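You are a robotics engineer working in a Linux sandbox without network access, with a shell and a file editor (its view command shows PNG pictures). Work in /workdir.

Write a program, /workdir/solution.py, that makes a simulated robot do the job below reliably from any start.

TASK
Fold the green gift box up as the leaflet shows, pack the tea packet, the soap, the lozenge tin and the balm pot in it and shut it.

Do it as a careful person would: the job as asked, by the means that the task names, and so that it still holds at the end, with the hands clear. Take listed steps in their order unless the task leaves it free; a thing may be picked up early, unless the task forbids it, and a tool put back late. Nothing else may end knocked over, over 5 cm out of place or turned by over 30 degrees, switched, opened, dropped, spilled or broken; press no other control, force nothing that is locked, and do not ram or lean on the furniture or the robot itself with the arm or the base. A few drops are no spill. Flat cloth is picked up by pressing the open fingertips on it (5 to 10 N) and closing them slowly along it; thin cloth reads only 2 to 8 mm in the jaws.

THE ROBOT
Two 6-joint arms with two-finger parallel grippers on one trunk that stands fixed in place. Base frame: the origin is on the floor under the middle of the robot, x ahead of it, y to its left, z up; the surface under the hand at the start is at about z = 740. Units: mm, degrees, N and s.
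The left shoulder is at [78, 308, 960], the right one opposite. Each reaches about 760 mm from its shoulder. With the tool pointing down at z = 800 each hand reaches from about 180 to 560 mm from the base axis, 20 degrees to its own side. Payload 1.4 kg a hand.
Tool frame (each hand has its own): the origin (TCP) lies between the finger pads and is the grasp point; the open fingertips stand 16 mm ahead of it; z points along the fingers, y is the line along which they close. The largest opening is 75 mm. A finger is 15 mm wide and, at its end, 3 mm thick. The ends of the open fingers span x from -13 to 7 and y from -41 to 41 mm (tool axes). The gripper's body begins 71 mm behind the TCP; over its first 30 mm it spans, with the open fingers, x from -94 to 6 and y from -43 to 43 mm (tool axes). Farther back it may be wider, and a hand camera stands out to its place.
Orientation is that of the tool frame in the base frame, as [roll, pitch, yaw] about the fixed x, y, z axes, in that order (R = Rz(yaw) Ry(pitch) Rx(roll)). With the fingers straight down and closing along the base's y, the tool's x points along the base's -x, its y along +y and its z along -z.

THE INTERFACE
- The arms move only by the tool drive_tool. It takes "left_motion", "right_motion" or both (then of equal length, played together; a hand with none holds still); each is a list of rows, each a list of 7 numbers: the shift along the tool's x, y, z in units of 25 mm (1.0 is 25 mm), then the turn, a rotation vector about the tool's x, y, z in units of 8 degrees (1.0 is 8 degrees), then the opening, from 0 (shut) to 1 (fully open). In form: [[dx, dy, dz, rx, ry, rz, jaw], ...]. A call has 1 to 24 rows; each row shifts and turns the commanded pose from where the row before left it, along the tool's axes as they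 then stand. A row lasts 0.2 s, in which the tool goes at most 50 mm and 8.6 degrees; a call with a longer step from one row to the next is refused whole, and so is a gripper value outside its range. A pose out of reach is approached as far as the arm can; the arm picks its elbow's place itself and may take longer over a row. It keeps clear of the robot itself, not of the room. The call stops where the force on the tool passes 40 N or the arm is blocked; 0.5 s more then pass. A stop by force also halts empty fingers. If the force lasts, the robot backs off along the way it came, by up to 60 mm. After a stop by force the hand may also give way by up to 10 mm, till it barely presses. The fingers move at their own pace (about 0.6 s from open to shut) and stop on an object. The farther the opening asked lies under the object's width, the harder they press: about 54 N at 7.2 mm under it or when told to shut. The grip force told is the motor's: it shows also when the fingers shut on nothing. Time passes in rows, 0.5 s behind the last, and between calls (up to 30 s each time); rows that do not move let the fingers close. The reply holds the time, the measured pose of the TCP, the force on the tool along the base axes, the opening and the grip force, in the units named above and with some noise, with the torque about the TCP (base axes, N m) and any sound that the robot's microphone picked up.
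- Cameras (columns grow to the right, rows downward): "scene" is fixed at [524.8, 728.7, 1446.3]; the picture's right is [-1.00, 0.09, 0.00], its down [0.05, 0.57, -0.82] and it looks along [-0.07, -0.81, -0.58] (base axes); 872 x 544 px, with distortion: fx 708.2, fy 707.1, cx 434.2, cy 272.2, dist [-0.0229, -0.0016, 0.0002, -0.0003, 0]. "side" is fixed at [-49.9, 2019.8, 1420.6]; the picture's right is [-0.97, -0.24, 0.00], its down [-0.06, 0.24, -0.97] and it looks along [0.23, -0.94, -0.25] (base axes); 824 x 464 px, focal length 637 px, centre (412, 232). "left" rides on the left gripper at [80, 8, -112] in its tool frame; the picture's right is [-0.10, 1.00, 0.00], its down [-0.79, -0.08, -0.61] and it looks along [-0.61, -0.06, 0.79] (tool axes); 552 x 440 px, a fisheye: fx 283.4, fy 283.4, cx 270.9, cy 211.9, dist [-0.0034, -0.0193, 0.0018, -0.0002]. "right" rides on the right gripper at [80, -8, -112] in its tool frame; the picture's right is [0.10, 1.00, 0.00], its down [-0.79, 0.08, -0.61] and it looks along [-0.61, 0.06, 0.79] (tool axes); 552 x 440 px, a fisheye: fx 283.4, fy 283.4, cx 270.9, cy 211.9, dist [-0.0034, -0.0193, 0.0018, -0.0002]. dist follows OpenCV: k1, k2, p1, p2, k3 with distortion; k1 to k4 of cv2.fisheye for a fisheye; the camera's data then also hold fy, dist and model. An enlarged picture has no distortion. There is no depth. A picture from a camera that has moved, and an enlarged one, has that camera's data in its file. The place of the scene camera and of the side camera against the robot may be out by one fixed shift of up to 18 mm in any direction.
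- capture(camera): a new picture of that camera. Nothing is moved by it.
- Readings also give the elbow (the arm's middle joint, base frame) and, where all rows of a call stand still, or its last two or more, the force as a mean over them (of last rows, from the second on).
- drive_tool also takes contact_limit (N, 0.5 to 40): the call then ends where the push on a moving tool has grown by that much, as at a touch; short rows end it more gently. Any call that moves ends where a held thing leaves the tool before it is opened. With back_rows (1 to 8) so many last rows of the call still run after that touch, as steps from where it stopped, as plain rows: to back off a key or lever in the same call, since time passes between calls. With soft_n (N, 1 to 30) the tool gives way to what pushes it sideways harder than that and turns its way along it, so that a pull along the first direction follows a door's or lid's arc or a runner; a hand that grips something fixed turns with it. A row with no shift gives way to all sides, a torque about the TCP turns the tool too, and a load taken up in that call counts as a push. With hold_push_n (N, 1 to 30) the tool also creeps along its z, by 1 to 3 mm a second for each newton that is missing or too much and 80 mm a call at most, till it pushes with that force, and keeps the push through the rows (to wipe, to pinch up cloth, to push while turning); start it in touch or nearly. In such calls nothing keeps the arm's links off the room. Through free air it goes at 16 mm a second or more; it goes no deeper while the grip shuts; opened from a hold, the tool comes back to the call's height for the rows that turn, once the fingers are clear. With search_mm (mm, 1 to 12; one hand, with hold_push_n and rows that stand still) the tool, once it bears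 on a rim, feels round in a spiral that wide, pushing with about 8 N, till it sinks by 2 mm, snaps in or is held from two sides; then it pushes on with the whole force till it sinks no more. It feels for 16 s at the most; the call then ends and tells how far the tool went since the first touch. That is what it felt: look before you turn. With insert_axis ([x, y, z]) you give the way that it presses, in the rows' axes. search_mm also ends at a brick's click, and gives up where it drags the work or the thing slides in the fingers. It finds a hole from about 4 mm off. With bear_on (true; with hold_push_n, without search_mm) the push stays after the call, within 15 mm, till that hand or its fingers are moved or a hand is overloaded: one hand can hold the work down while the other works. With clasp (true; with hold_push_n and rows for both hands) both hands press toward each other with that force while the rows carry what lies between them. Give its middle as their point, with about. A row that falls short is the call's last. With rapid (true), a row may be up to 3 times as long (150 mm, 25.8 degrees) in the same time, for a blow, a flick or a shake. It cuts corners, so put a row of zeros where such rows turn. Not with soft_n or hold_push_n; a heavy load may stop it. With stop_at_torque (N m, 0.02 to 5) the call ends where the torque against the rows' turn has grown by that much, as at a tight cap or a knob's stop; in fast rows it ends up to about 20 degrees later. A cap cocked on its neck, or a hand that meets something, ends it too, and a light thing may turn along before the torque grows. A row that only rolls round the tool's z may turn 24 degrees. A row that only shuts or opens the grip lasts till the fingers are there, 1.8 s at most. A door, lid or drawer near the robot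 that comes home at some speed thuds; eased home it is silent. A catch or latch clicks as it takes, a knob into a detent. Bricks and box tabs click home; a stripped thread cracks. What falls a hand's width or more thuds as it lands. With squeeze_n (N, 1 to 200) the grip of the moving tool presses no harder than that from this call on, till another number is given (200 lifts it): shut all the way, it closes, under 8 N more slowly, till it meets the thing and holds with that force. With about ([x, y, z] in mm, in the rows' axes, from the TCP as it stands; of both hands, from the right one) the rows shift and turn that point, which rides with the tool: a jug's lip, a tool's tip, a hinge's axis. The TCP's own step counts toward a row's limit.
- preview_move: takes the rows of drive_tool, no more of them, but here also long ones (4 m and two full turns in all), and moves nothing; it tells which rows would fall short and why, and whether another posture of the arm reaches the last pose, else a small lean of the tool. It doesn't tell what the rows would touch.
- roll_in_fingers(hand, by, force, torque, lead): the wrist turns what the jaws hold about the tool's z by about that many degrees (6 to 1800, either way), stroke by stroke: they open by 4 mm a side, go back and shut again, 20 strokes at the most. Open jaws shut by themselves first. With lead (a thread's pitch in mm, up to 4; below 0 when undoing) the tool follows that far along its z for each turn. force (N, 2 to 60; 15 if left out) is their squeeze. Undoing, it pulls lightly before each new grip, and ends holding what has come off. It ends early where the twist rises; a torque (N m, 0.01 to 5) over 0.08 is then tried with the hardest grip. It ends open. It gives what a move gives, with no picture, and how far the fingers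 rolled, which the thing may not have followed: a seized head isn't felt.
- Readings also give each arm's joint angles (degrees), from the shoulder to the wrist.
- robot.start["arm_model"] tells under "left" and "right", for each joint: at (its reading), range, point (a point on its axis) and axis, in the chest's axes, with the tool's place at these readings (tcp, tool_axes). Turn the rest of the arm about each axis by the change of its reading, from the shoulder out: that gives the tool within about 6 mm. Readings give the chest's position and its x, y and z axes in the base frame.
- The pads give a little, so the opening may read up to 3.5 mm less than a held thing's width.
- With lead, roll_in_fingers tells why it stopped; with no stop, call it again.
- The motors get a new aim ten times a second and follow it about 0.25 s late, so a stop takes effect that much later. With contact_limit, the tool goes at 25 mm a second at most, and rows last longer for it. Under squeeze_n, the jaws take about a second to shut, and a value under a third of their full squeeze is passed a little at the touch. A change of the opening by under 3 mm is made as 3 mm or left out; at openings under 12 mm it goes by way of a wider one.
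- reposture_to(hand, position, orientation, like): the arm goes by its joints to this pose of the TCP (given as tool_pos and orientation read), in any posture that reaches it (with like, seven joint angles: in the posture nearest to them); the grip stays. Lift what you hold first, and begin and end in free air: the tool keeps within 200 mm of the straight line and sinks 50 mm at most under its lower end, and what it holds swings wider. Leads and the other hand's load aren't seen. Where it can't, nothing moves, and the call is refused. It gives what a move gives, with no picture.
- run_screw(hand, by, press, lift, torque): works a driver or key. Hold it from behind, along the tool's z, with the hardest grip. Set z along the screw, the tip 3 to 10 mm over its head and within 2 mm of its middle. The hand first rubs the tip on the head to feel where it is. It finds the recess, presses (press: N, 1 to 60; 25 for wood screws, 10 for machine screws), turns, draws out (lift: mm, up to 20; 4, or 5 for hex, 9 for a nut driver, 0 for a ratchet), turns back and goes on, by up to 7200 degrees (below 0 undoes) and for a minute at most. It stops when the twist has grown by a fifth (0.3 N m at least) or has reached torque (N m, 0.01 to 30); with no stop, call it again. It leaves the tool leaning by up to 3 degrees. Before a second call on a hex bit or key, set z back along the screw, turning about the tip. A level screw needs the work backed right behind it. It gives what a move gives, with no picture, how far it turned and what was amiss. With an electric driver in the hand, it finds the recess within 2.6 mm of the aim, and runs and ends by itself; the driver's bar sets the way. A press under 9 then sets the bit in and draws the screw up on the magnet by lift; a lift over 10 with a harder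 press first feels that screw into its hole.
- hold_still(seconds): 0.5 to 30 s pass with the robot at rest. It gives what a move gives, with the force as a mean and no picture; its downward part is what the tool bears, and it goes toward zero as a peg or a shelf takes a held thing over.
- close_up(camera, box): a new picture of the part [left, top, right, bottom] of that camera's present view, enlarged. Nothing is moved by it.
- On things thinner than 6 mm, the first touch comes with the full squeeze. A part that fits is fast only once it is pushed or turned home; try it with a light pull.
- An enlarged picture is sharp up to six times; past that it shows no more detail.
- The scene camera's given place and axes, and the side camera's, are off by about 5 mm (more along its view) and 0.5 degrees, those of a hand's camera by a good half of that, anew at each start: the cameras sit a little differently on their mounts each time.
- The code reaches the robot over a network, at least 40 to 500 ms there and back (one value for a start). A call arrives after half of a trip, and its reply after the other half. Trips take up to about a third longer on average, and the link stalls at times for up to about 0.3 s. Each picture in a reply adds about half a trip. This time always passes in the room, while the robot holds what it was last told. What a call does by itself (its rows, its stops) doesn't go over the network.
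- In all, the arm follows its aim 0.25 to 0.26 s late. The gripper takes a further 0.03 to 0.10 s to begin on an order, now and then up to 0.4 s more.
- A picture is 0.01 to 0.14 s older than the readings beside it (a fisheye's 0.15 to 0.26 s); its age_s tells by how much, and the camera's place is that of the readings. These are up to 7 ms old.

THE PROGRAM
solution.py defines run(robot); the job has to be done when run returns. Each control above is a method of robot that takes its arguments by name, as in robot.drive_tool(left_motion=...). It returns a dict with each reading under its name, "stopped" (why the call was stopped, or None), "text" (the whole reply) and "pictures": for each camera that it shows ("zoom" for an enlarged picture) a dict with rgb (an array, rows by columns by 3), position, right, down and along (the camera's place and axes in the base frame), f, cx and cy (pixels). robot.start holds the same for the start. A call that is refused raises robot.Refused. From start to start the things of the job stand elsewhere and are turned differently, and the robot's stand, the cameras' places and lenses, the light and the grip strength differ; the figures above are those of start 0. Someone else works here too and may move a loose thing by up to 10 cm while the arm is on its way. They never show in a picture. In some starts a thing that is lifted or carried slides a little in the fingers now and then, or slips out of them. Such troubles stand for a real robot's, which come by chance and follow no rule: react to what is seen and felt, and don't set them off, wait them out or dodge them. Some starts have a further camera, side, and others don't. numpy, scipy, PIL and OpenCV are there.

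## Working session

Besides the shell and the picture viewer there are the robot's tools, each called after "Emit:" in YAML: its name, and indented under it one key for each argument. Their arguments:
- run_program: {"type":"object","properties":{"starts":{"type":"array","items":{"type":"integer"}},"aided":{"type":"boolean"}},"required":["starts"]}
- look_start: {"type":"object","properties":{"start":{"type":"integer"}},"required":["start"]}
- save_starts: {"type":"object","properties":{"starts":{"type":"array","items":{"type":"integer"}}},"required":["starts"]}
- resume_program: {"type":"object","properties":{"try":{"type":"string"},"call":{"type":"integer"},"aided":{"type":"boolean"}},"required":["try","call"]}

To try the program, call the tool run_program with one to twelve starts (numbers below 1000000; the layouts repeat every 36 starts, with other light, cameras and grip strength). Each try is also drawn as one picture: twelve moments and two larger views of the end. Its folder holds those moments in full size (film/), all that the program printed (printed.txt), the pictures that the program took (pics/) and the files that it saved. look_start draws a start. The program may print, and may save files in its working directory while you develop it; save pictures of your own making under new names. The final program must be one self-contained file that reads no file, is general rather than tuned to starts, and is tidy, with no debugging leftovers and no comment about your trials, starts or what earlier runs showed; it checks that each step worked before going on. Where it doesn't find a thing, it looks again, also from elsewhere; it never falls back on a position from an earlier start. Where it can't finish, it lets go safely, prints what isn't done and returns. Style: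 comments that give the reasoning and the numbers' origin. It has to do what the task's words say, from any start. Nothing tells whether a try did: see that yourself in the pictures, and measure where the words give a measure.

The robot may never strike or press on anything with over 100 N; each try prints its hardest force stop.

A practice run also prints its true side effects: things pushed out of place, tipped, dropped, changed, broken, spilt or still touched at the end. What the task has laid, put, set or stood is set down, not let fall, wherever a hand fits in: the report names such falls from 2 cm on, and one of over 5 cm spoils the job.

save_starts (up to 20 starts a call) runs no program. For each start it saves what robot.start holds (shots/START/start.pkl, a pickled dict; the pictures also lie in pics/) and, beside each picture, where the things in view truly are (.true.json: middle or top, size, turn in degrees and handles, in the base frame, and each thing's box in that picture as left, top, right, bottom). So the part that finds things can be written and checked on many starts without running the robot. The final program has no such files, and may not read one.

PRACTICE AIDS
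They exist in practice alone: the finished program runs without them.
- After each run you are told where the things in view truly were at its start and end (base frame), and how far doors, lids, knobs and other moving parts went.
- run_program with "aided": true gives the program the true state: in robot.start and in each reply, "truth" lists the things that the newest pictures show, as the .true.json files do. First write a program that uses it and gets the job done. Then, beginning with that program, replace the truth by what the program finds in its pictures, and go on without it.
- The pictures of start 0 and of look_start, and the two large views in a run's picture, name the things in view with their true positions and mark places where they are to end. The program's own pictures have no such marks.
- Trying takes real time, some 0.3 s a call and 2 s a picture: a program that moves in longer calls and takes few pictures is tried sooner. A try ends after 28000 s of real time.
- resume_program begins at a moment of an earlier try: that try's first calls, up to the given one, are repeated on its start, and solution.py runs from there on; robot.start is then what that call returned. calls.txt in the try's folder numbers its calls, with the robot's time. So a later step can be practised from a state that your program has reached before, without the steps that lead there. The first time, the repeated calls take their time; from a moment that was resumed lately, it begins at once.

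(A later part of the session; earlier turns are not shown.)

```bash
cd /workdir/src && cat lg l2 mk mkfinal full.py; for s in 72 76 79; do echo == $s; tail -5 ../runs/075_start$s/printed.txt | cut -c1-300; done
```

```text
#!/usr/bin/env python3
# lg [run[.start]] [from [to]] ; A=1 all looks
import sys,glob,os,re
rs=sorted(glob.glob('/workdir/runs/*'),key=lambda d:[int(v) for v in re.findall(r'\d+',d)]); a=sys.argv[1:] or [os.path.basename(rs[-1])[:3]]
lo,hi=(list(map(int,a[1:]))+[0,9999][len(a)-1:])
for d in rs:
    b=os.path.basename(d)
    if not(b==a[0].replace('.','_start') or b[:3]==a[0]): continue
    print('\n==',b,end=''); last=None; seen=set()
    for l in open(d+'/log.txt'):
        l=l.rstrip(); w=l.split()
        if not w or re.fullmatch(r' +[~^]+',l) or w[0].isdigit() and not lo<=int(w[0])<=hi: continue
        if not os.environ.get('A'):
            if ' look ' in l:
                l=l.split('#')[0]; key=re.sub(r'[-\d./\[\] ]','',l.split('ERR')[-1])
                if not re.search(r'ERR.*:-?\d\d|FAILED',l) or ('FAILED' not in l and key in seen): continue
                seen.add(key)
            if 'left the tool' in l and 'NOTE' in l: continue
            if w[1:2] in(['pinch'],['flatten']) and '!!' not in l:
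                m=re.search(r'\b'+w[2]+r':(-?\d+)',l); v=w[1][0]+(m[1] if m else '=')+''.join(f'({o})' for o in re.findall(r'\b[rl]s:\d+',l) if o[:2]!=w[2])
                print(' '+v if last==w[2] else f'; {w[0]} {w[2]} {v}',end=''); last=w[2]; continue
            if '!!' not in l and w[1:2] in(['slide'],['carry']): print(f'; >{",".join(w[4:7]) if w[3]=="|" else w[2]}',end=''); last=None; continue
            if '!!' not in l: l=re.sub(r'\| \d+ -\d+ \d+','',l)
            print('; '+' '.join(l.split())[:170],end='')
        else: print('\n'+l[:200],end='')
        last=None
    print('\n'+''.join(open(d+'/printed.txt').readlines()[-1:]),end='')
#!/bin/sh
A=1 ./lg "$@" | cut -d'#' -f1 | sed -E 's/ (rs|ls|rfe|lfe|rbe|lbe):[0-9]+//g; s/ e[0-9]+ \|/|/'
#!/usr/bin/env python3
# mk script.py [run# mark] -> solution.py (dev build)
import sys,glob,base64,zlib,pickle,py_compile
s=''.join(open(f).read() for f in sorted(glob.glob('/workdir/src/[a-z]_*.py')))+open('/workdir/src/'+sys.argv[1]).read()
ck=None
if len(sys.argv)>2:
    m=sys.argv[3]; f=glob.glob(f'/workdir/runs/{sys.argv[2].replace(".","_start")}/'+(f'k{int(m[1:]):04d}.pk' if m[0]=='k' else f'ck_{m}.pk'))[0]; b=open(f,'rb').read(); b=pickle.loads(b)[0] if m[0]=='k' else b; ck=base64.b64encode(zlib.compress(b)).decode(); print('resume',f.split('/')[-2],pickle.loads(b)['n'])
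open('/workdir/solution.py','w').write(s+f'\nCHECK={ck!r}\n'); py_compile.compile('/workdir/solution.py',doraise=True)
#!/bin/sh
cd /workdir/src && cat [a-h]_*.py > ../solution.py && python3 -m py_compile ../solution.py && wc -l ../solution.py
FIRST,LAST_STEP=0,7
def script(j):
    for what,step in j.steps()[FIRST:LAST_STEP]:
        step()
        if step==j.survey: log(j.rig.robot.n,'room',[(round(heading(*l[:2])),round(l[3])) for l in (*j.rims,*j.bounds)])
== 72
== 76
== 79
```

```bash
cd /workdir/src && cat g_job.py h_run.py d_goods.py
```

```text
# --------------------------------------------------------------------------
# Packing, and the whole job
# --------------------------------------------------------------------------

def grip(good, tilt):
    """The open hand across a thing's width, in the thing's axes, 4 mm above its foot."""
    return Way(hand((-5, 0, 4), Y, down(X, tilt)), good.size[1] + 18)


def place_of(good, yaw=0):
    return shift(*good.place, HALF) @ turn(UP * yaw)


def pick_turn(good, pose, arm, tilt):
    """The best way round to take a thing that lies at a pose, and the slack that leaves."""
    length, width, _ = good.size
    feet = np.array([pose @ turn(UP * yaw) for yaw in range(0, 360, 180 if length > width else 15)])
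    way = grip(good, tilt)
    slack = np.minimum(arm.slack(feet @ way.pose), arm.slack(feet @ lifted(way, 85).pose))
    best = (np.minimum(slack, 25) - np.abs(arm.posture(feet @ way.pose)[:, 5]) / 20).argmax()
    return feet[best], slack[best]


class Job(Folder):
    def packing_plans(self, good):
        """The hands, tilts and turns with which a thing can be both taken and put in."""
        # Past 30 degrees the hand's camera would come down on the box's side.
        slacks = {(arm, tilt): pick_turn(good, self.lying[good.name], arm, tilt)[1]
                  for tilt in (15, 22, 8, 30) for arm in (self.right, self.left)}
        least = min(8, max(slacks.values()))
        return {(arm, tilt, yaw): {arm: [lifted(placed(place_of(good, yaw), grip(good, tilt)), height)
                                         for height in (0, 90)]}
                for (arm, tilt), slack in slacks.items() if slack >= least for yaw in (0, 180)}

    def see_good(self, good, arm, near, reach):
        """A thing's pose from a hand's picture and the scene camera's, or None."""
        around = near + np.array(corners(*[(-reach - 40, reach + 40)] * 2, [0]))
        pictures = self.box.capture(arm), self.box.close_up(around)
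        return find_good([self.box.mask_walls(picture, near + 10 * UP) for picture in pictures], good, near, reach)

    def take(self, good, arm, tilt):
        """Grip a thing, looking twice on the way down in case it has been moved; gives its pose."""
        rig, way, width = self.rig, grip(good, tilt), good.size[1]
        # If anything goes wrong from here on, the thing has to be searched for.
        foot, _ = pick_turn(good, self.lying.pop(good.name), arm, tilt)
        self.go(arm, lifted(placed(foot, way._replace(jaw=WIDE)), 70))
        seen = self.see_good(good, arm, foot[:3, 3], 30)
        if seen is None:
            raise Setback(f"the {good.name} is not where it was")
        foot, slack = pick_turn(good, seen, arm, tilt)
        if slack < -10:
            raise Setback(f"the {good.name} lies out of this hand's reach")
        height = 30
        if np.abs(apply(inv(self.box.pose), foot[:3, 3])[:2]).max() < 130:   # in the box or right beside it
            height, way = WALL + 10, way._replace(jaw=width + 12)
        wide = lifted(placed(foot, way._replace(jaw=WIDE)), height)
        rig.move(arm, *rig.route(arm, wide, wide.pose[2, 3] + 5), speed=15)
        rig.settle(arm)
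        # The hand's own picture alone, since only that shares the hand's errors.
        picture = self.box.mask_walls(self.box.capture(arm), foot[:3, 3] + 10 * UP)
        foot, share = fit_depth(picture, good, foot)
        if share < 0.3:
            raise Setback(f"the {good.name} is not between the fingers")
        rig.move(arm, placed(foot, lifted(way, height)), placed(foot, lifted(way, 24)), speed=12)
        rig.settle(arm)
        rig.move(arm, placed(foot, way), speed=6)
        if (arm.pose - arm.way.pose)[2, 3] > 9:
            raise Setback(f"a finger has landed on something beside the {good.name}")
        rig.move(arm, placed(foot, way._replace(jaw=0)), squeeze_n=good.squeeze)
        if not width - 6 < arm.width < width + 4:
            raise Setback(f"the fingers missed the {good.name}")
        return foot

    def bring(self, arm, way):
        """Carry a held thing to above a way point of the base frame, well clear of the walls."""
        height = TABLE + WALL + 50
        self.rig.move(arm, *self.rig.route(arm, lifted(way, height - apply(way.pose, TIP)[2]), height + TIP[2]),
                      speed=30, holding=True)

    def set_down(self, good, arm, way):
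        """Lower a held thing until it bears, at a way point of the base frame, and let go."""
        rig = self.rig
        rig.settle(arm, holding=True)
        rig.move(arm, lifted(way, 24), speed=14, holding=True)
        rig.settle(arm, holding=True)
        rig.move(arm, way, way._replace(force=-2 * UP), speed=6, holding=True)
        # The fingers open only 4 mm a side, to stay clear of the walls and the other goods.
        free = Way(arm.pose, good.size[1] + 9)
        rig.move(arm, free, free, free, lifted(free, WALL), speed=15)
        rig.move(arm, lifted(free._replace(jaw=WIDE), 90))

    def pack(self, good):
        """Take a thing from where it lies and set it down at its place in the box."""
        box = self.box
        if good.name not in self.lying:
            self.locate(good)
        waiting = [good] + [other for other in GOODS if other is not good and other.name in self.lying]
        arm, tilt, yaw = self.arrange(*map(self.packing_plans, waiting))
        self.park(self.other(arm))
        held = grip(good, tilt)._replace(jaw=0)
        taken, inside = placed(self.take(good, arm, tilt), held), placed(place_of(good, yaw), held)
        try:
            self.bring(arm, placed(box.pose, inside))
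            if not self.glance(arm):
                raise Setback("the box is not where it was")
            self.bring(arm, placed(box.pose, inside))
            self.set_down(good, arm, placed(box.pose, inside))
        except Setback:
            if arm.jaw == 0 and arm.width > good.size[1] - 6:   # still held: never let it fall
                self.bring(arm, taken)
                self.set_down(good, arm, taken)
            raise
        box.expect_place(doubt=3)
        self.look(arm)
        seen = self.see_good(good, arm, self.at(*good.place, HALF), 30)
        if seen is not None:
            if fits_place(good, inv(box.pose) @ seen):
                self.packed.add(good.name)
            else:
                self.lying[good.name] = seen

    def raise_flap(self, fold, least, tilt, hold):
        """Bring a side or a wing to stand by itself at `least` degrees."""
        def action():
            if self.box.angle(fold) < 50:
                self.pinch(fold, 135)
            else:
                self.flatten(fold, tilt, hold)

        self.achieve(lambda: self.box.angle(fold) >= least, action, 12)

    def lift_flap(self, fold, least):
        """Bring a flap to `least` degrees and not far beyond."""
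        self.achieve(lambda: self.flap(fold)[1] >= least,
                     lambda: self.pinch(fold, 2 * max(least + 3, self.flap(fold)[1] + 10)), 12)

    def pair(self, flap):
        """A pair of flaps, the right one first unless the trunk is in the way of that."""
        # Once the far flap stands, the blank can go farther off.
        return [f"right {flap}", f"left {flap}"][::1 if self.at(*PANELS[f"right {flap}"].hinge)[0] > 260 else -1]

    def fold_sides(self):
        # The flat ears keep a side from being laid over any farther than gives 85 degrees.
        for fold in self.pair("side"):
            self.raise_flap(fold, 79, 24, 8)

    def fold_ears(self, ends=("front", "back")):
        # A front ear has to end in the slit of the double wall; a back ear that
        # stands out would jam the back wall.
        for end in ends:
            least, hold, release = (76, 2, 92) if end == "front" else (84, 12, 106)
            for fold in (f"right {end} ear", f"left {end} ear"):
                self.achieve(lambda: self.box.angle(fold) >= least, lambda: self.fold_ear(fold, hold, release), 5)

    def fold_front(self):
        box = self.box
        if box.locked:
            return
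        if box.angle("front") < 10:
            self.lift_flap("inner", 50)
            self.achieve(lambda: box.angle("top") >= 40 and self.flap("inner")[1] >= 88, self.crease_top, 4)
        self.lift_flap("front", 38)
        self.achieve(lambda: box.angle("front") > 80 and self.rig.clicks >= 2, self.roll_front, 6)
        for fold, angle in TRAY.items():
            box.expect(fold, angle, 0.3)
        box.locked.update(TRAY)

    def fold_lid_flaps(self):
        # The wings have to lean in to miss the sides. The tuck is left springy:
        # pressing on the front wall from inside, it is what keeps the lid shut.
        for _ in range(2):   # once more for what the hand has brushed
            for fold in self.pair("wing"):
                self.raise_flap(fold, 90, 4, 1)
            self.lift_flap("tuck", 50)
        self.fold_ears(["back"])
        self.achieve(lambda: self.box.angle("back") >= 24, self.crease_back, 3)

    def pack_goods(self):
        for good in GOODS:
            self.achieve(lambda: good.name in self.packed, lambda: self.pack(good), 6)

    def shut(self):
        self.achieve(lambda: self.box.angle("back") > 78 and self.box.angle("back") + self.box.angle("lid") > 174,
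                     self.shut_lid, 4)
        for arm in self.rig.arms:
            self.park(arm)

    def steps(self):
        return [("find the blank and the goods", self.survey),
                ("fold the sides up", self.fold_sides),
                ("fold the ears in", self.fold_ears),
                ("fold the front wall and lock its tabs", self.fold_front),
                ("fold the lid's flaps", self.fold_lid_flaps),
                ("pack the goods", self.pack_goods),
                ("shut the box", self.shut)]


def fits_place(good, pose):
    """Whether a thing (box's axes) lies on the base, clear of the others' places and of the lid's flaps."""
    outline = apply(pose, good_outline(good)[0])[:, :2]
    return (pose[2, 3] < 12 and (np.abs(outline) < (73, 62)).all()
            and (np.abs(outline - good.place) < np.divide(good.size[:2], 2) + (10, 8)).all())



def run(robot):
    job = Job(robot)
    steps = job.steps()
    for index, (_, step) in enumerate(steps):
        try:
            step()
        except (Trouble, robot.Refused) as trouble:
            with suppress(Trouble, robot.Refused):
                job.withdraw()
            print(f"Stopped because {trouble}. Not done: {'; '.join(what for what, _ in steps[index:])}.")
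            return
    print("The box is folded, packed and shut.")
# --------------------------------------------------------------------------
# The goods and the table
# --------------------------------------------------------------------------

BOARD = TABLE + 8   # top of the board on which the goods lie
LEVELS = (BOARD, TABLE + 1, TABLE + 21)   # on it, on the table or the card, on one another
# Size, less rounded edges; tints in plain and in bright light; place in the box. A tint is red less
# green and green less blue, as parts of their sum. The places leave 16 mm for a
# finger before and behind each thing, and keep the lid's flaps free.
Good = namedtuple("Good", "name size tints place squeeze")
GOODS = [Good("tea packet", (66, 46, 20), [(0.07, 0.31), (0.11, 0.25), (0.02, 0.19)], (28, 30), 10),
         Good("soap", (60, 42, 20), [(0.08, -0.17), (0.09, -0.09)], (-36, -25), 15),
         Good("lozenge tin", (56.5, 37, 17.5), [(0.58, -0.02), (0.33, -0.01)], (35, -28), 15),
         Good("balm pot", (44.5, 44.5, 18.5), [(-0.19, -0.24), (-0.11, -0.14)], (-42, 32), 15)]
# Board, table top, card and the grey robot.
OTHER_TINTS = [(0.17, 0.13), (0.24, 0.11), (0.08, 0.11), (0.1, 0.16), (-0.2, 0.12), (-0.15, 0.03), (0, 0)]


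def likeness(picture, good):
    """How much each pixel is of this thing's colour: 0 to 1, and a half where bleached."""
    rgb = cv2.GaussianBlur(picture.rgb, (0, 0), 0.7)
    tint = -np.diff(rgb) / (rgb.sum(2, keepdims=True) + 15)

    def distance(tints):
        return np.min([np.hypot(tint[..., 0] - u, tint[..., 1] - v) for u, v in tints], 0)

    others = OTHER_TINTS + [tint for other in GOODS if other is not good for tint in other.tints]
    like = np.clip(0.5 + (distance(others) - distance(good.tints)) / 0.1, 0, 1)
    return np.float32(np.maximum(like, 0.5 * (rgb[..., 1] > 240)))


def good_outline(good):
    """Points round the foot of a thing, and their outward normals."""
    length, width, _ = good.size
    if length == width:
        normals = np.array([(cos(angle), sin(angle), 0) for angle in range(0, 360, 15)])
        return normals * width / 2, normals
    normals = np.repeat([(1, 0, 0), (0, 1, 0), (-1, 0, 0), (0, -1, 0)], 6, 0)
    along = np.cross(UP, normals) * np.tile(np.linspace(-0.8, 0.8, 6), 4)[:, None]
    return (normals + along) * good.size / 2, normals


def fit_good(pictures, likes, good, near, most=90):
    """The pose of a thing's foot within 18 mm and `most` degrees of a guess, and how much of its outline shows."""
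    flat_points, flat_normals = good_outline(good)
    steps = np.linspace(-1, 1, 13)
    slides = np.array(corners(steps, steps, [0.0]))
    for reach, swing in ((18, most), (6, most / 4), (2, most / 16)):
        scores = np.zeros((len(steps), len(slides)))
        seen = np.full_like(scores, 8)   # a few points in view prove little
        for row, step in enumerate(steps):
            pose = near @ turn(UP * step * swing)
            points, normals = apply(pose, flat_points), flat_normals @ pose[:3, :3].T
            for picture, like in zip(pictures, likes):
                # The outline is the foot on the near side and the top on the far one.
                far = ((picture.pose[:3, 3] - points) * normals).sum(1) < 0
                rim = points + np.outer(far, pose[:3, 2]) * good.size[2] + reach * (slides @ near[:3, :3].T)[:, None]
                for offset in np.array([1, 2, 4]) * max(1, reach / 12):
                    inner, outer = (picture.pixels(rim + s * offset * normals) for s in (-1, 1))
                    clear = picture.clear[picture.cells(outer)]
                    scores[row] += ((picture.sample(like, inner) - picture.sample(like, outer)) * clear).sum(1)
                    seen[row] += clear.sum(1)
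        best = np.unravel_index(scores.argmax(), scores.shape)
        near = near @ shift(*reach * slides[best[1]]) @ turn(UP * steps[best[0]] * swing)
    return near, scores[best] / seen[best]


def fit_depth(picture, good, near):
    """The same from one close picture, in which the thing's size tells how far off it is."""
    likes, most = [likeness(picture, good)], 24 * (good.size[0] > good.size[1])
    near, _ = fit_good([picture], likes, good, near, most)
    sight = near[:3, 3] + 10 * UP - picture.pose[:3, 3]
    rises = np.linspace(-12.5, 12.5, 11)   # the hand's height may be out by about that
    poses, shares = zip(*(fit_good([picture], likes, good, shift(*sight / sight[2] * rise) @ near, most / 4)
                          for rise in rises))
    scores = shares - (rises / 45) ** 2
    pose = poses[scores.argmax()]
    pose[:3, 3] = np.average(poses, 0, np.maximum(0, scores - scores.max() + 0.06))[:3, 3]
    return pose, scores.max()


def find_good(pictures, good, centre, reach):
    """The pose of a thing that lies within reach of `centre`, or None."""
    cell = 4.0
    span = np.arange(-reach - 60, reach + 60, cell)
    grid = np.stack(np.meshgrid(span, span, [0.0]), -1)[:, :, 0] + centre
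    likes = [likeness(picture, good) for picture in pictures]
    plan, seen = 0, 0.01
    for picture, like in zip(pictures, likes):
        at = picture.pixels(grid + UP * good.size[2] / 2)
        plan += picture.sample(like * picture.clear, at)
        seen += picture.sample(np.float32(picture.clear), at)
    # A patch of the thing's size stands out; a large cloth of its colour does not.
    patch = cv2.blur(plan / seen, (9, 9)) - 1.3 * cv2.blur(plan / seen, (31, 31))
    patch[np.linalg.norm(grid - centre, axis=2) > reach] = -1
    fits = []
    while len(fits) < 9 and patch.max() > 0.1:
        spot = grid[np.unravel_index(patch.argmax(), patch.shape)]
        patch[np.linalg.norm(grid - spot, axis=2) < 45] = -1
        fits += [fit_good(pictures, likes, good, shift(*spot[:2], level)) for level in LEVELS]
    # In doubt it lies at the height of `centre`.
    pose, share = max(fits, key=lambda fit: fit[1] - min(0.2, abs(fit[0][2, 3] - centre[2]) / 35),
                      default=(None, 0))
    find_good.shares = [round(float(f[1]), 2) for f in fits]
    return pose if share > 0.25 else None


def find_border(pictures, mix, points, angles, gaps):
    """The straight line on the table at which its wood ends, as (nx, ny, 0, -distance); or None.

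    The wood is the higher in that `mix` of the colours' logarithms. The line's
    normal has one of the angles, and one of the gaps parts it from the points.
    """
    tones = [np.log(cv2.GaussianBlur(picture.rgb, (0, 0), 1) + 5) @ np.float32(mix) for picture in pictures]
    best = (8, None)   # as much as 160 mm of a clear border in one picture
    for angle in angles:
        normal = np.array([cos(angle), sin(angle), 0])
        distances = (points @ normal).min() - gaps
        line = np.outer(np.arange(-600, 600, 10), np.cross(UP, normal)) + UP * TABLE
        scores = 0
        for picture, tone in zip(pictures, tones):
            inner, outer = (picture.pixels(line + np.outer(distances + s, normal)[:, None]) for s in (7, -7))
            step = np.clip(picture.sample(tone, inner) - picture.sample(tone, outer), -0.5, 0.5)
            scores += (step * picture.clear[picture.cells(inner)] * picture.clear[picture.cells(outer)]).sum(1)
        if scores.max() > best[0]:
            best = scores.max(), np.r_[normal, -distances[scores.argmax()]]
    return best[1]


def find_room(pictures, blank, goods):
    """The free part of the table about the blank's corners and the goods' middles.

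    Gives the lines at which the table ends, and those at which something stands on it.
    """
    def line(normal, points, beyond):
        return np.r_[normal, beyond - (points @ normal).min()]

    # The floor is darker than the table; a corner of the blank may hang over.
    both = np.vstack([blank, goods])
    edge = find_border(pictures, (0, 1, 0), both, range(-60, 61), np.arange(-60, 120, 3))
    edge = line(np.eye(3)[0], both, 0) if edge is None else edge
    # The leaflet stands about opposite, and is less red.
    leaflet = find_border(pictures, (1, 0, -1), blank, heading(*-edge[:2]) + np.arange(-25, 26), np.arange(9, 220, 3))
    leaflet = line(-edge[:3], both, 10) if leaflet is None else leaflet - (0, 0, 0, 10)
    # On the left the board ends 55 mm from a thing's middle; on the right the table is bare for 300 mm.
    left = np.cross(UP, edge[:3])
    return np.array([edge, line(left, blank, 280)]), np.array([leaflet, line(-left, goods[[(goods @ left).argmin()]], -55)])
```

```bash
cd /workdir/src && cat e_bench.py z_dev.py
```

```text
# --------------------------------------------------------------------------
# The workplace: looking, getting about, and keeping the box within reach
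# --------------------------------------------------------------------------

X, Y = np.eye(3)[:2]
WALL = 48.4   # the box's height


def pad(side, width):
    """The tip of one finger's pad (tool axes); side is +1 or -1 along the tool's y."""
    return TIP + [0, side * width / 2, 0]


def hand(point, closing, pointing=-UP, at=TIP):
    """The tool's pose with its point `at` at a point, and its y and z as given."""
    x = unit(np.cross(closing, pointing))
    return frame(x, np.cross(unit(pointing), x), unit(pointing), point) @ shift(*-np.asarray(at))


def down(toward, tilt):
    """The direction that leans from straight down toward a level one."""
    return toward * sin(tilt) - UP * cos(tilt)


def stand(foot, toward, tilt, width, side, press=0.0):
    """One fingertip at `foot`; the other lies `toward` from it, raised by a tilt of the hand."""
    at = pad(-side, width)
    return Way(hand(foot, side * down(toward, tilt + 90), down(toward, tilt), at), width, -press * UP, at)


def bearing(way, press):
    """Way points that land on a way point lightly, and then press."""
    return [way._replace(force=-part * UP) for part in (0, 3, 3, press)]


def leaning(arm, point, roll=0.0, least=0):
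    """The most upright open hand that the arm can hold at a point, leaning away from the shoulder."""
    out = arm.outward(point)
    upright = hand(point, turn(UP * (90 + roll))[:3, :3] @ out)
    poses = np.array([turn(np.cross(out, UP) * tilt, point) @ upright for tilt in range(least, 61, 5)])
    return Way(poses[np.minimum(arm.slack(poses), 30).argmax()], WIDE)


class Bench:
    """The robot at the table. Way points are in the box's axes unless a method says otherwise."""

    def __init__(self, robot):
        self.rig = Rig(robot)
        self.left, self.right = self.rig.arms
        self.box = Tracker(self.rig)
        self.lying = {}   # where each of the goods was last seen outside the box
        self.packed = set()
        self.rims = self.bounds = None   # the lines round the free part of the table

    def at(self, x, y, z=0.0):
        """A point of the box in the base frame."""
        return apply(self.box.pose, (x, y, z))

    def clearance(self):
        """A height at which the fingertips pass over the box and the goods."""
        return max(self.box.outline()[:, 2].max(), TABLE + 30) + 40

    def go(self, arm, way):
        """Travel to a way point in the base frame."""
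        self.rig.move(arm, *self.rig.route(arm, way, self.clearance()), speed=45)

    def play(self, arm, *ways, **options):
        self.rig.move(arm, *(placed(self.box.pose, way) for way in ways), **options)

    def hover(self, arm, way, most=20):
        """Go above a way point with open fingers, and check that no corner is over `most` mm off."""
        way, before = placed(self.box.pose, way), self.box.outline()
        self.go(arm, lifted(way._replace(jaw=WIDE), self.clearance() - way.pose[2, 3]))
        self.look(arm)
        if np.linalg.norm(self.box.outline() - before, axis=1).max() > most:
            raise Setback("the box is not as it was seen before")

    def land(self, arm, way):
        """Come down to a way point that is still in free air."""
        self.rig.settle(arm)
        self.play(arm, way, speed=25)
        self.rig.settle(arm)

    def park(self, arm):
        """Take a hand out of the other's way and out of the scene camera's view of the work."""
        rest = leaning(arm, arm.points[0] * [1, 1, 0] + [230, 60 if arm is self.left else -130, TABLE + 200])
        if gap(arm.way.pose, rest.pose)[0] > 1:
            self.go(arm, rest)

    def view(self, arm, target, roll=0.0, tilt=0, height=110.0):
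        """Bring the hand's camera to where it looks at a point of the base frame."""
        # The camera looks ahead by about 35 degrees, and 560 mm is an easy reach.
        back = max(0.7 * (height - 110), np.linalg.norm((target - arm.points[0])[:2]) - 560)
        self.go(arm, leaning(arm, target + UP * height - arm.outward(target) * back, roll, tilt))

    def glance(self, *arms, scene=False):
        """Bring the box's state up to date without moving; False where it isn't found."""
        if self.box.look(*arms, scene=scene):
            return True
        self.box.expect_place(doubt=40)   # someone may have moved it by 100 mm
        return self.box.look(*arms, scene=True)

    def look(self, *arms, scene=False):
        """Glance at the box; where that fails, search for it from above."""
        if self.glance(*arms, scene=scene):
            return
        self.withdraw()
        for roll in (0, 70, -70):
            self.view(self.right, self.at(0, 60), roll, height=220)
            if self.box.look(self.right, scene=True):
                raise Setback("the box had to be searched for")
        raise Trouble("the box is lost from sight")

    def withdraw(self):
        """Let go and take both hands away."""
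        for arm in self.rig.arms:
            free = Way(arm.pose, min(WIDE, max(20, arm.width + 8)))
            rise = max(0.0, self.clearance() - free.pose[2, 3])
            for ahead in (0, 30):   # close to the trunk a hand can only rise away from it
                with suppress(Setback):
                    self.rig.move(arm, free, free, placed(shift(ahead, 0, rise), free), speed=20)
                    break
        for arm in self.rig.arms:
            with suppress(Setback):
                self.park(arm)

    def achieve(self, done, action, tries):
        """Repeat an action until it is seen to have worked."""
        for _ in range(tries):
            if done():
                return
            try:
                action()
            except Setback as setback:
                print("Trying again:", setback)
                self.withdraw()
                self.box.expect_place(doubt=15)
                with suppress(Setback):
                    self.view(self.right, self.at(0, 30), height=170)
                    self.look(self.right, scene=True)
        if not done():
            raise Trouble(f"it did not come right in {tries} tries")

    def overviews(self):
        """Pairs of pictures, a hand's from above and the scene camera's, that cover the table."""
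        self.park(self.left)
        self.park(self.right)
        scene = self.box.capture()
        for arm, y, roll in ((self.left, 100, 0), (self.right, -120, 0), (self.left, 200, -40),
                             (self.right, 20, 40), (self.right, -300, 0)):
            self.park(self.other(arm))
            self.view(arm, np.array([440, y, TABLE]), roll, height=220)
            yield [self.box.capture(arm), scene]

    def locate(self, *goods):
        """Find goods that lie anywhere before the robot."""
        for pictures in self.overviews():
            found = {good.name: find_good(pictures, good, np.array([420, 0, BOARD]), 380) for good in goods}
            self.lying.update({name: pose for name, pose in found.items() if pose is not None})
            goods = [good for good in goods if found[good.name] is None]
            if not goods:
                return
        raise Trouble(f"the {goods[0].name} is not to be seen")

    def survey(self):
        """Find the blank, the goods and the free part of the table."""
        box = self.box
        if not any(box.find_flat_blank(picture) > 0.3 and box.learn([picture])
                   for pictures in chain([[box.capture()]], self.overviews()) for picture in pictures):
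            raise Trouble("the blank is not to be seen")
        # Views in several postures of the wrists teach the hands' errors.
        pictures = []
        for arm, views in ((self.right, ((0, 120, 0, 0), (60, 0, 75, 0), (60, 180, -75, 25))),
                           (self.left, ((60, -170, 0, 0), (0, -150, -60, 0)))):
            self.park(self.other(arm))
            for x, y, roll, tilt in views:
                with suppress(Setback):
                    self.view(arm, self.at(x, y), roll, tilt)
                    self.look(arm, scene=bool(roll))   # a hand's first view may be 40 mm off the scene's
                    pictures += box.latest
        self.locate(*GOODS)
        self.park(self.left)
        box.place_cameras(*pictures)
        self.rims, self.bounds = find_room(pictures, box.outline(), np.array([*self.lying.values()])[:, :3, 3])

    def other(self, arm):
        return self.left if arm is self.right else self.right

    def slack(self, places, plan):
        """For each place of the box, the millimetres to spare in reach and room.

        A plan gives for each arm the way points that it has to reach.
        """
        slacks, low = [], []
        for arm, ways in plan.items():
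            for way in ways:
                slacks.append(arm.slack(places @ way.pose, placed(self.box.pose, way)))
                tips = apply(way.pose, [pad(side, way.jaw + 10) for side in (1, -1)])
                low += [tip for tip in tips if tip[2] < 10]

        def inside(points, lines):
            return (lines @ places @ np.c_[points, np.ones(len(points))].T).min((1, 2))

        # Flaps may hang over the table's edge; the base, the lid's middle and fingertips may not.
        return np.min([*slacks, inside([*corners((-70, 70), (-70, 70), [0]), (0, 250, 0), *low], self.rims),
                       inside([*apply(inv(self.box.pose), self.box.outline()), *low], self.bounds)], 0)

    def arrange(self, *needs):
        """Move the box, if need be, to where one plan of each need can be carried out.

        A need is a dict of plans. Gives the key of the first need's best plan.
        """
        def slack(places):
            return np.min([np.max([self.slack(places, plan) for plan in need.values()], 0) for need in needs], 0)

        for least in (6, -3):   # a second move where the first has fallen short
            here = self.box.pose[None]
            if slack(here) >= least:
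                break
            grips = [way for way in self.handles() if self.right.slack(here @ way.pose) > 0]
            steps = np.array(corners(*[range(-180, 181, 12)] * 2, range(-70, 71, 5) if grips else [0]))
            places = lying(*(steps + self.box.state[Tracker.PLACE]).T)
            room = self.slack(places, {})
            roomy = room >= min(0, room.max() - 15)
            places, spare = places[roomy], slack(places[roomy])
            if grips:
                spare = np.minimum(spare, np.max([self.right.slack(places @ way.pose) + 15 for way in grips], 0))
            best = (np.minimum(spare, 25) - 0.03 * np.linalg.norm(steps[roomy] * [1, 1, 2], axis=1)).argmax()
            if spare[best] < slack(here) + 8:   # a smaller gain is lost in the move's own error
                break
            self.carry(places[best], grips) if grips else self.slide(places[best])
        return max(needs[0], key=lambda key: min(20, self.slack(self.box.pose[None], needs[0][key])))

    def slide(self, goal):
        """Draw the blank over the table under a fingertip, which cannot turn it."""
        arm, box = self.right, self.box
        across = np.cross(UP, arm.outward(self.at(0, 30))) @ box.pose[:3, :3]
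        way = stand(np.array([0, 30, HALF]), across, 0, 10, 1)
        self.go(arm, placed(box.pose, lifted(way, 70)))
        self.land(arm, lifted(way, 8))
        # The pad grips the card better than the table does, which takes 0.75 of the press.
        force = 6 * (0.75 * unit((goal - box.pose)[:3, 3]) - UP)
        self.play(arm, *bearing(way, 6))
        self.rig.move(arm, *(placed(pose, way)._replace(force=force) for pose in (box.pose, goal)), speed=12)
        box.expect_place(shift(*(arm.pose - arm.way.pose)[:3, 3]) @ goal, 15)
        self.rig.move(arm, Way(arm.pose), lifted(Way(arm.pose, WIDE), 100))
        self.look(arm, scene=True)

    def handles(self):
        """Ways for the open hand to stand astride a raised side, the nearer side first."""
        height = 28 if self.packed else 18   # above the goods
        return [Way(hand(PANELS[fold].hinge + height * UP, side * X, down(Y, tilt)), 40)
                for fold in ("right side", "left side") if self.box.angle(fold) > 70
                for tilt in (0, 15, -15) for side in (1, -1)]

    def carry(self, goal, grips):
        """Move the box by one of its sides."""
        arm, box = self.right, self.box
        free = max(grips, key=lambda way: min(10, *arm.slack(np.array([box.pose, goal]) @ way.pose)))
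        self.park(self.left)
        self.hover(arm, free)
        self.land(arm, free)
        self.play(arm, free._replace(jaw=0), squeeze_n=20)
        self.rig.move(arm, placed(goal, free._replace(jaw=0)), speed=15, spin=4)
        box.expect_place(goal, 12)
        self.play(arm, free, free, lifted(free, 40), lifted(free._replace(jaw=WIDE), 90))
        self.look(arm, scene=True)


import pickle,base64,zlib,traceback,time
np.set_printoptions(precision=1,suppress=True,linewidth=200)
LOG=open('log.txt','w')
def log(*a): print(*a,file=LOG); LOG.flush()
class Proxy:
    def __init__(s,robot,n=0): s.robot=robot; s.start=robot.start; s.truth=robot.start.get('truth'); s.n=n; s.t=0; s.stops=''
    def __getattr__(s,name):
        if name=='Refused': return s.robot.Refused
        def call(**kw):
            s.n+=1; r=getattr(s.robot,name)(**kw); s.truth=r.get('truth',s.truth); s.t=r.get('t',s.t)
            if name=='drive_tool':
                odd=[l[:250] for l in r['text'].split('\n') if not l.startswith(('t:','left_','right_','chest','left joints','right joints','stops so far'))]
                if odd: log(s.n,' NOTE',*[re.sub(r' \(the readings.*|out of reach, approached as far as the arm can: |\(1 is at the shoulder\)|the force on the tool passed its limit','',o) for o in odd],*(['J',*np.int32(r[('left' if 'left hand' in odd[0] else 'right')+'_joint angles'])[[0,1,3,4,5,6]]] if re.search('limit|reach',odd[0]) else []))
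            return r
        return call
def fmt(a): return ' '.join(f'{SHORT[f]}:{v:.0f}' for f,v in a.items() if abs(v)>1.5)
LAST={}
def changed(a):
    d={f:v for f,v in a.items() if abs(v-LAST.get(f,0))>1.4}; LAST.update(d); return ' '.join(f'{SHORT[f]}:{v:.0f}' for f,v in d.items())
def truth_text():
    t=JOB.rig.robot.truth
    if not t: return ''
    b=true_box(t); tl=[x['tilt'] for x in t if x['name']=='green gift box']
    return '| '+(' '.join(f'{v:.0f}' for v in b)+(f' tilt{tl[0]}' if tl[0]>1 else '') if b is not None else '')+' '+changed(true_angles(t))+tab(true_angles(t))
def tab(t):
    a,b,c=(t.get(k,0) for k in('front','top','inner'))
    return ' TAB %.1f %.2f'%(-75.6-48.4*cos(a)-6*cos(a+b)-49.4*cos(a+b+c),48.4*sin(a)+6*sin(a+b)+49.4*sin(a+b+c)) if a+b+c>250 and not JOB.box.locked else ''
def snapshot(name,pts=None):
    p=JOB.box.close_up(JOB.box.outline() if pts is None else pts); cv2.imwrite(f's{JOB.rig.robot.n:04d}_{name.split()[0]}.jpg',np.uint8(p.rgb[:,:,::-1]))
def note(tag,snap=False,arm=None):
    arms=arm if isinstance(arm,tuple) else (arm or JOB.right,)
    if snap and SNAPS: snapshot(tag,apply(arms[0].pose,TIP)+np.array(corners((-70,70),(-70,70),(-10,70))))
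    elif TRUTH: JOB.rig.robot.close_up(camera='scene',box=near_box(apply(arms[0].pose,TIP)))
    out=[]
    for a in arms:
        tip=abs(a.way.at[2]-16)<.1; at=pad(np.sign(round(a.way.at[1],1)),a.width) if tip else TIP; B=inv(JOB.box.pose); i=lambda v:','.join(f'{x:.0f}' for x in v)
        out.append(f'{a.name[0]}[{i(apply(B@a.pose,at))}] lag[{i(apply(B@a.way.pose,a.way.at if tip else TIP)-apply(B@a.pose,at))}] F[{i(B[:3,:3]@a.force)}] w{a.width:.0f}/{a.grip:.0f} e{a.joints[2]:.0f}')
    log(JOB.rig.robot.n,tag,*out,truth_text())
SNAPS=True; TRUTH=False
def near_box(p):
    w=Picture(JOB.rig.robot.start['pictures']['scene']); JOB.box.place_cameras(w); u,v=w.pixels(p); return [int(u-50),int(v-40),int(u+50),int(v+40)]
def dump(job):
    r=job.rig.robot; job.rig.robot=None; s=dict(n=r.n,start={k:v for k,v in r.start.items() if k not in('pictures','truth')},clicks=job.rig.clicks,
        cams={k:{**{a:b for a,b in v.items() if a!='rgb'},'shape':v['rgb'].shape} for k,v in r.start['pictures'].items()},
        arms=[a.__dict__|{'way':tuple(a.way)} for a in job.rig.arms],box={k:v for k,v in job.box.__dict__.items() if k not in('rig','latest')},
        job={k:v for k,v in job.__dict__.items() if k not in('rig','left','right','box')}); job.rig.robot=r
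    return pickle.dumps(s)
def pack_pictures(pictures): return [({k:v for k,v in p.data.items() if k!='rgb'},cv2.imencode('.jpg',np.uint8(p.rgb),[cv2.IMWRITE_JPEG_QUALITY,96,cv2.IMWRITE_JPEG_SAMPLING_FACTOR,cv2.IMWRITE_JPEG_SAMPLING_FACTOR_444])[1],p.arm and p.arm.name) for p in pictures]
_learn=Tracker.learn
def learn(self,pictures):
    st=dump(JOB); s0=self.state.copy(); ok=_learn(self,pictures); r=JOB.rig.robot
    pickle.dump((st,pack_pictures(pictures),r.truth),open(f'k{r.n:04d}.pk','wb'))
    err=''
    if r.truth:
        b=true_box(r.truth); ta=true_angles(r.truth); d={f:self.angle(f)-v for f,v in ta.items() if abs(self.angle(f)-v)>(10 if f in('top','inner') else 4.5)}
        if d: err+=' ERR '+fmt(d)
        if b is not None and (np.hypot(*(self.state[:2]-b[:2]))>18 or abs(wrap(self.state[2]-b[2]))>3): err+=f' PLACE {b}'
    log(r.n,' look',''.join(p.arm.name[0] if p.arm else 's' for p in pictures),'' if ok else 'FAILED','%d/%d'%self.agreement,' '.join(f'{v:.0f}' for v in self.state[:3]%[1e9,-1e9,360]),err,'#',fmt({f:self.angle(f) for f in FOLDS}))
    return ok
Tracker.learn=learn
_find_good=find_good
def find_good(pictures,good,centre,reach,*a):
    p=_find_good(pictures,good,centre,reach,*a); r=JOB.rig.robot; t={t['name']:t for t in r.truth or []}.get(good.name); e=''
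    pickle.dump((dump(JOB),pack_pictures(pictures),r.truth,good.name,centre,reach),open(f'g{r.n:04d}{good.name[0]}.pk','wb'))
    if t and p is not None:
        d=p[:2,3]-t['centre'][:2]; y=wrap(heading(*p[:2,0])-t['yaw'],180)*(good.size[0]>50); e=f'{d} {y:.0f}'+' ERR'*int(np.hypot(*d)>16 or abs(y)>8)
    log(r.n,' look',good.name,reach,find_good.shares,'FAILED' if p is None else e); return p
def traced(cls,name):
    f=getattr(cls,name)
    def g(self,*a):
        n=self.rig.robot.n; open(f'ck_{n}.pk','wb').write(dump(JOB)); tag=name+''.join(' '+(SHORT.get(x,x) if isinstance(x,str) else x.name if isinstance(x,Good) else '%d,%d,%d'%(*x[:2,3],heading(*x[:2,0])%360)) for x in a[:1])
        try: r=f(self,*a)
        except Trouble as e: log(n,tag,'!!',str(e)[:45]); raise
        log(n,tag,truth_text() or '~ '+changed({f:self.box.angle(f) for f in FOLDS})); return r
    setattr(cls,name,g)
for _n in 'slide carry pinch flatten fold_ear crease_top roll_front press_tabs crease_back shut_lid pack'.split(): traced(Job,_n)
def run(robot):
    global JOB,print
    import builtins; _p=builtins.print; print=lambda *a,**k: _p(*a,**k) if k else None
    if CHECK:
        s=pickle.loads(zlib.decompress(base64.b64decode(CHECK))); JOB=restore(s,Proxy(robot,s['n']))
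    else: JOB=Job(Proxy(robot))
    t0=time.time()
    try: script(JOB)
    except Trouble as e: log('TROUBLE',e)
    except Exception: log(traceback.format_exc())
    log('end',JOB.rig.robot.n,JOB.rig.robot.t,'real',round(time.time()-t0))
VERBOSE=SPLIT=False; SNAP_AT=()
_play=Bench.play
def play(self,arm,*ways,**o):
    import sys
    f=sys._getframe(1); tag=f'{f.f_code.co_name[:5]}{f.f_lineno-f.f_code.co_firstlineno}'
    for part in ([[w] for w in ways] if SPLIT and tag in SPLIT else [ways]):
        _play(self,arm,*part,**o)
        if VERBOSE is True or VERBOSE and tag in VERBOSE: note(tag,tag in SNAP_AT,arm)
Bench.play=play
```

```bash
cd /workdir/src && ./l2 075.72 560 9999; ./l2 075.76 650 9999; ./l2 075.79 200 9999
```

```text
== 075_start72
560  look tea packet 30 [0.84, 0.67, 0.62, 0.37, 0.37, 0.2] [-5.8  5.7] 1
564  look soap 30 [0.22, 0.21, 0.17] FAILED
560 pack soap !! the soap is not where it was
571  look rs  297/328 381 -145 167  
575  look soap 380 [0.22, 0.19, 0.22, 0.37, 0.34, 0.34, 0.16, 0.16, 0.16] [-94.2 152.1] 69 ERR
578  look soap 30 [0.21, 0.23, 0.17] FAILED
571 pack soap !! the soap is not where it was
585  look rs  295/329 381 -145 167  
589  look soap 380 [0.21, 0.2, 0.23, 0.35, 0.35, 0.34, 0.15, 0.15, 0.16] [-94.9 150.8] 77 ERR
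592  look soap 30 [0.24, 0.24, 0.17] FAILED
585 pack soap !! the soap is not where it was
599  look rs  295/326 381 -145 167  
603  look soap 380 [0.34, 0.35, 0.22, 0.23, 0.2, 0.24, 0.22, 0.23, 0.23] [-94.8 152.1] 72 ERR
606  look soap 30 [0.23, 0.24, 0.18] FAILED
599 pack soap !! the soap is not where it was
613  look rs  301/330 381 -145 167  
617  look soap 380 [0.21, 0.21, 0.22, 0.33, 0.31, 0.34, 0.22, 0.22, 0.21] [-93.6 150.2] 77 ERR
620  look soap 30 [0.24, 0.23, 0.17] FAILED
613 pack soap !! the soap is not where it was
627  look rs  296/328 381 -145 167  
631  look soap 380 [0.21, 0.2, 0.22, 0.32, 0.32, 0.32, 0.23, 0.23, 0.22] [-93.6 150.4] 80 ERR
634  look soap 30 [0.24, 0.24, 0.17] FAILED
627 pack soap !! the soap is not where it was
641  look rs  293/322 381 -145 167  
TROUBLE it did not come right in 6 tries
end 641 1005.7 real 1721

== 075_start76
652  look lozenge tin 30 [0.24, 0.21, 0.22] FAILED
659  look rs  440/501 407 -161 177  
663  look lozenge tin 380 [0.27, 0.27, 0.22, 0.25, 0.25, 0.2, 0.1, 0.1, 0.12] [-5.7  3.6] -1
667  look lozenge tin 30 [0.24, 0.16, 0.22] FAILED
659 pack lozenge tin !! the lozenge tin is not where it was
674  look rs  442/502 407 -161 177  
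678  look lozenge tin 380 [0.28, 0.26, 0.24, 0.1, 0.09, 0.1] [-6.   3.7] -2
682  look lozenge tin 30 [0.24, 0.2, 0.22] FAILED
674 pack lozenge tin !! the lozenge tin is not where it was
689  look rs  443/504 407 -161 177  
TROUBLE it did not come right in 6 tries
end 689 1129.3 real 1889

== 075_start79
210  look rs  306/338 425 -247 188  ERR lbe:-13 
212  look r  185/187 425 -247 188  ERR lbe:-13 
222  look rs  305/342 427 -241 185  ERR lbe:-16 
210 fold_ear lbe | 420 -245 184
224  look r  202/207 427 -241 185  
235  look rs  344/375 430 -237 182  ERR lbe:-16 
222 fold_ear lbe | 423 -240 181
237  look r  209/218 430 -237 182  
248  look rs  341/372 433 -233 179  ERR lbe:-16 
235 fold_ear lbe | 426 -236 179
250  look r  207/213 433 -233 179  
262  look rs  340/373 435 -229 176  ERR lbe:-16 
248 fold_ear lbe | 428 -232 175
TROUBLE it did not come right in 5 tries
end 262 483.2 real 952
```

```bash
cd /workdir/src && cat off.py t10.py t3.py; ls ../runs/075_start72/g0* ../runs/075_start76/g0* | xargs -n1 basename | tr '\n' ' '; grep -h "look \(soap\|loz\|balm\|tea\)" ../runs/075_start72/log.txt | head -8;  grep -h "look \(soap\|loz\|balm\|tea\)" ../runs/075_start76/log.txt | head -12
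```

```text
import glob,pickle,os,sys,time,json
for _f in sorted(glob.glob('/workdir/src/[a-y]_*.py')): exec(compile(open(_f).read(),_f,'exec'))
np.set_printoptions(precision=1,suppress=True,linewidth=200)
def load(f):
    k=pickle.load(open(f+'.pkl','rb')); k['cam']['rgb']=cv2.imread(f+'.png')[:,:,::-1].copy(); return k
class Fake:
    def __init__(s,start): s.start=start
def shot(i):
    st=pickle.load(open(f'/workdir/shots/{i}/start.pkl','rb')); th={}
    for f in glob.glob(f'/workdir/shots/{i}/pics/*.true.json'):
        for t in json.load(open(f))['things']: th.setdefault(t['name'],t)
    return st,list(th.values())
def mosaic(ims,cols=3,W=1700):
    w=W//cols; ims=[cv2.resize(i,(w,int(w*i.shape[0]/i.shape[1])),interpolation=cv2.INTER_AREA) for i in ims]; H=max(i.shape[0] for i in ims)
    ims=[np.pad(i,((0,H-i.shape[0]),(0,0),(0,0))) for i in ims]
    while len(ims)%cols: ims.append(ims[0]*0)
    cv2.imwrite('/tmp/a.png',np.vstack([np.hstack(ims[i:i+cols]) for i in range(0,len(ims),cols)]))
def replay(run,n):
    d=pickle.load(open(glob.glob(f'/workdir/runs/{run.replace(".","_start")}/'+(f'k{int(n):04d}' if str(n).isdigit() else f'g{int(n[:-1]):04d}{n[-1]}')+'.pk')[0],'rb'))
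    j=restore(pickle.loads(d[0]),Fake(None))
    return (j,[j.box.prepare({**p,'rgb':cv2.imdecode(e,1)},a and getattr(j,a)) for p,e,a in d[1]],*d[2:])
def plan_view(p):
    x,y=np.meshgrid(np.arange(50,850,2.5),np.arange(300,-700,-2.5)); return np.uint8(p.sample(p.rgb*(.4+.6*p.clear[...,None]).astype('f4'),p.pixels(np.stack([x,y,x*0+TABLE],-1))))[:,:,::-1].copy()
# t10.py run.start/NNx ... : replay goods searches, draw
from off import *
ims=[]
for a in sys.argv[1:]:
    run,n=a.split('/'); j,ps,t,name,c,reach=replay(run,n); g=[g for g in GOODS if g.name==name][0]; T={x['name']:x for x in t}
    p=find_good(ps,g,c,reach); print(a,find_good.shares,None if p is None else (p[:2,3]-T[name]['centre'][:2],round(wrap(heading(*p[:2,0])-T[name]['yaw'],180))))
    for q in ps:
        u=q.pixels(np.array(T[name]['centre'],float)); r=int(90*q.per_mm(np.array(T[name]['centre'],float))); im=np.uint8(q.rgb[:,:,::-1]*(.6+.4*q.clear[...,None])); lk=np.uint8(255*likeness(q,g))[...,None].repeat(3,2)
        top=q.pixels(np.array(T[name]['centre'],float)+[0,0,10]); v=q.rgb[q.cells(top)]; print('  ',v,np.round(100*-np.diff(v)/(v.sum()+15)))
        for i in(im,lk):
            o=cv2.resize(cv2.getRectSubPix(i,(2*r,2*r),tuple(u)),(300,300))
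            if p is not None:
                for w in q.pixels(apply(p,good_outline(g)[0]+UP*g.size[2])): cv2.circle(o,tuple(int(x) for x in (w-u)*150/r+150),1,(0,0,255),-1)
            ims.append(o)
mosaic(ims,8,1760)
# t3.py run n... : replay saved looks offline, draw overlays
exec(open('/workdir/src/off.py').read())
ims=[]
for n in sys.argv[2:]:
    st,ps,truth=pickle.load(open(glob.glob(f'/workdir/runs/{sys.argv[1]}*/k{int(n):04d}.pk')[0],'rb'))
    j=restore(pickle.loads(st),Fake(None)); b=j.box
    pics=[b.prepare({**d,'rgb':cv2.imdecode(e,1)},a and getattr(j,a)) for d,e,a in ps]
    t=time.time(); ok=b.learn(pics); ta=true_angles(truth) if truth else {}
    print(n,ok,b.agreement,round(time.time()-t,1),b.state[:3],true_box(truth) if truth else '',' '.join(f'{SHORT[f]}:{b.angle(f):.0f}'+(f'({ta[f]:.0f})' if abs(ta.get(f,b.angle(f))-b.angle(f))>2 else '') for f in FOLDS))
    ims+=[overlay(b,p) for p in pics]
mosaic(ims,int(os.environ.get('C',2)),int(os.environ.get('W',1600)))
g0021b.pk g0021l.pk g0021s.pk g0021t.pk g0541t.pk g0560t.pk g0564s.pk g0575s.pk g0578s.pk g0589s.pk g0592s.pk g0603s.pk g0606s.pk g0617s.pk g0620s.pk g0631s.pk g0634s.pk g0021b.pk g0021l.pk g0021s.pk g0021t.pk g0541t.pk g0561t.pk g0564s.pk g0587s.pk g0591l.pk g0611l.pk g0615l.pk g0631l.pk g0635l.pk g0648l.pk g0652l.pk g0663l.pk g0667l.pk g0678l.pk g0682l.pk 21  look tea packet 380 [0.41, 0.42, 0.23, 0.26, 0.3, 0.25, 0.12, 0.11, 0.09] [-0.3  3.7] -1
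21  look soap 380 [0.31, 0.31, 0.32, 0.18, 0.17, 0.21, 0.2, 0.2, 0.21] [-85.7 147.6] 81 ERR
21  look lozenge tin 380 [0.54, 0.56, 0.43, 0.28, 0.26, 0.3, 0.18, 0.19, 0.11] [-2.4  3.3] 3
21  look balm pot 380 [0.51, 0.42, 0.36, 0.29, 0.28, 0.3, 0.13, 0.13, 0.15] [-0.6  3. ] 0
541  look tea packet 30 [0.49, 0.31, 0.36] [-2.3  7.7] -0
560  look tea packet 30 [0.84, 0.67, 0.62, 0.37, 0.37, 0.2] [-5.8  5.7] 1
564  look soap 30 [0.22, 0.21, 0.17] FAILED
575  look soap 380 [0.22, 0.19, 0.22, 0.37, 0.34, 0.34, 0.16, 0.16, 0.16] [-94.2 152.1] 69 ERR
21  look tea packet 380 [0.39, 0.44, 0.32, 0.2, 0.19, 0.21, 0.15, 0.15, 0.15] [-14.  -3.] 1
21  look soap 380 [0.48, 0.44, 0.47, 0.18, 0.19, 0.2, 0.25, 0.3, 0.22] [-16.7  -0.7] 1 ERR
21  look lozenge tin 380 [0.59, 0.59, 0.56, 0.22, 0.23, 0.2, 0.4, 0.34, 0.38] [-12.3  -0.3] 3
21  look balm pot 380 [0.5, 0.56, 0.44, 0.17, 0.17, 0.19, 0.18, 0.19, 0.17] [-13.4  -0.7] 0
541  look tea packet 30 [0.39, 0.26, 0.3, 0.39, 0.46, 0.12] [-9.3  2.3] 0
561  look tea packet 30 [0.75, 0.77, 0.24] [-8.8  2.8] 0
564  look soap 30 [0.22, 0.23, 0.26, 0.26, 0.27, 0.11] [-14.   10.7] -2 ERR
587  look soap 30 [0.59, 0.65, 0.23] [-7.2  3.4] 2
591  look lozenge tin 30 [0.86, 0.67, 0.49] [-14.   -0.6] 0
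611  look lozenge tin 30 [0.35, 0.28, 0.24] [-2.4 13.7] 0
615  look lozenge tin 30 [0.24, 0.27, 0.24] [-3.   2.3] 0
631  look lozenge tin 380 [0.23, 0.22, 0.24, 0.28, 0.26, 0.22, 0.21, 0.2, 0.19] [-6.   3.7] -2
```

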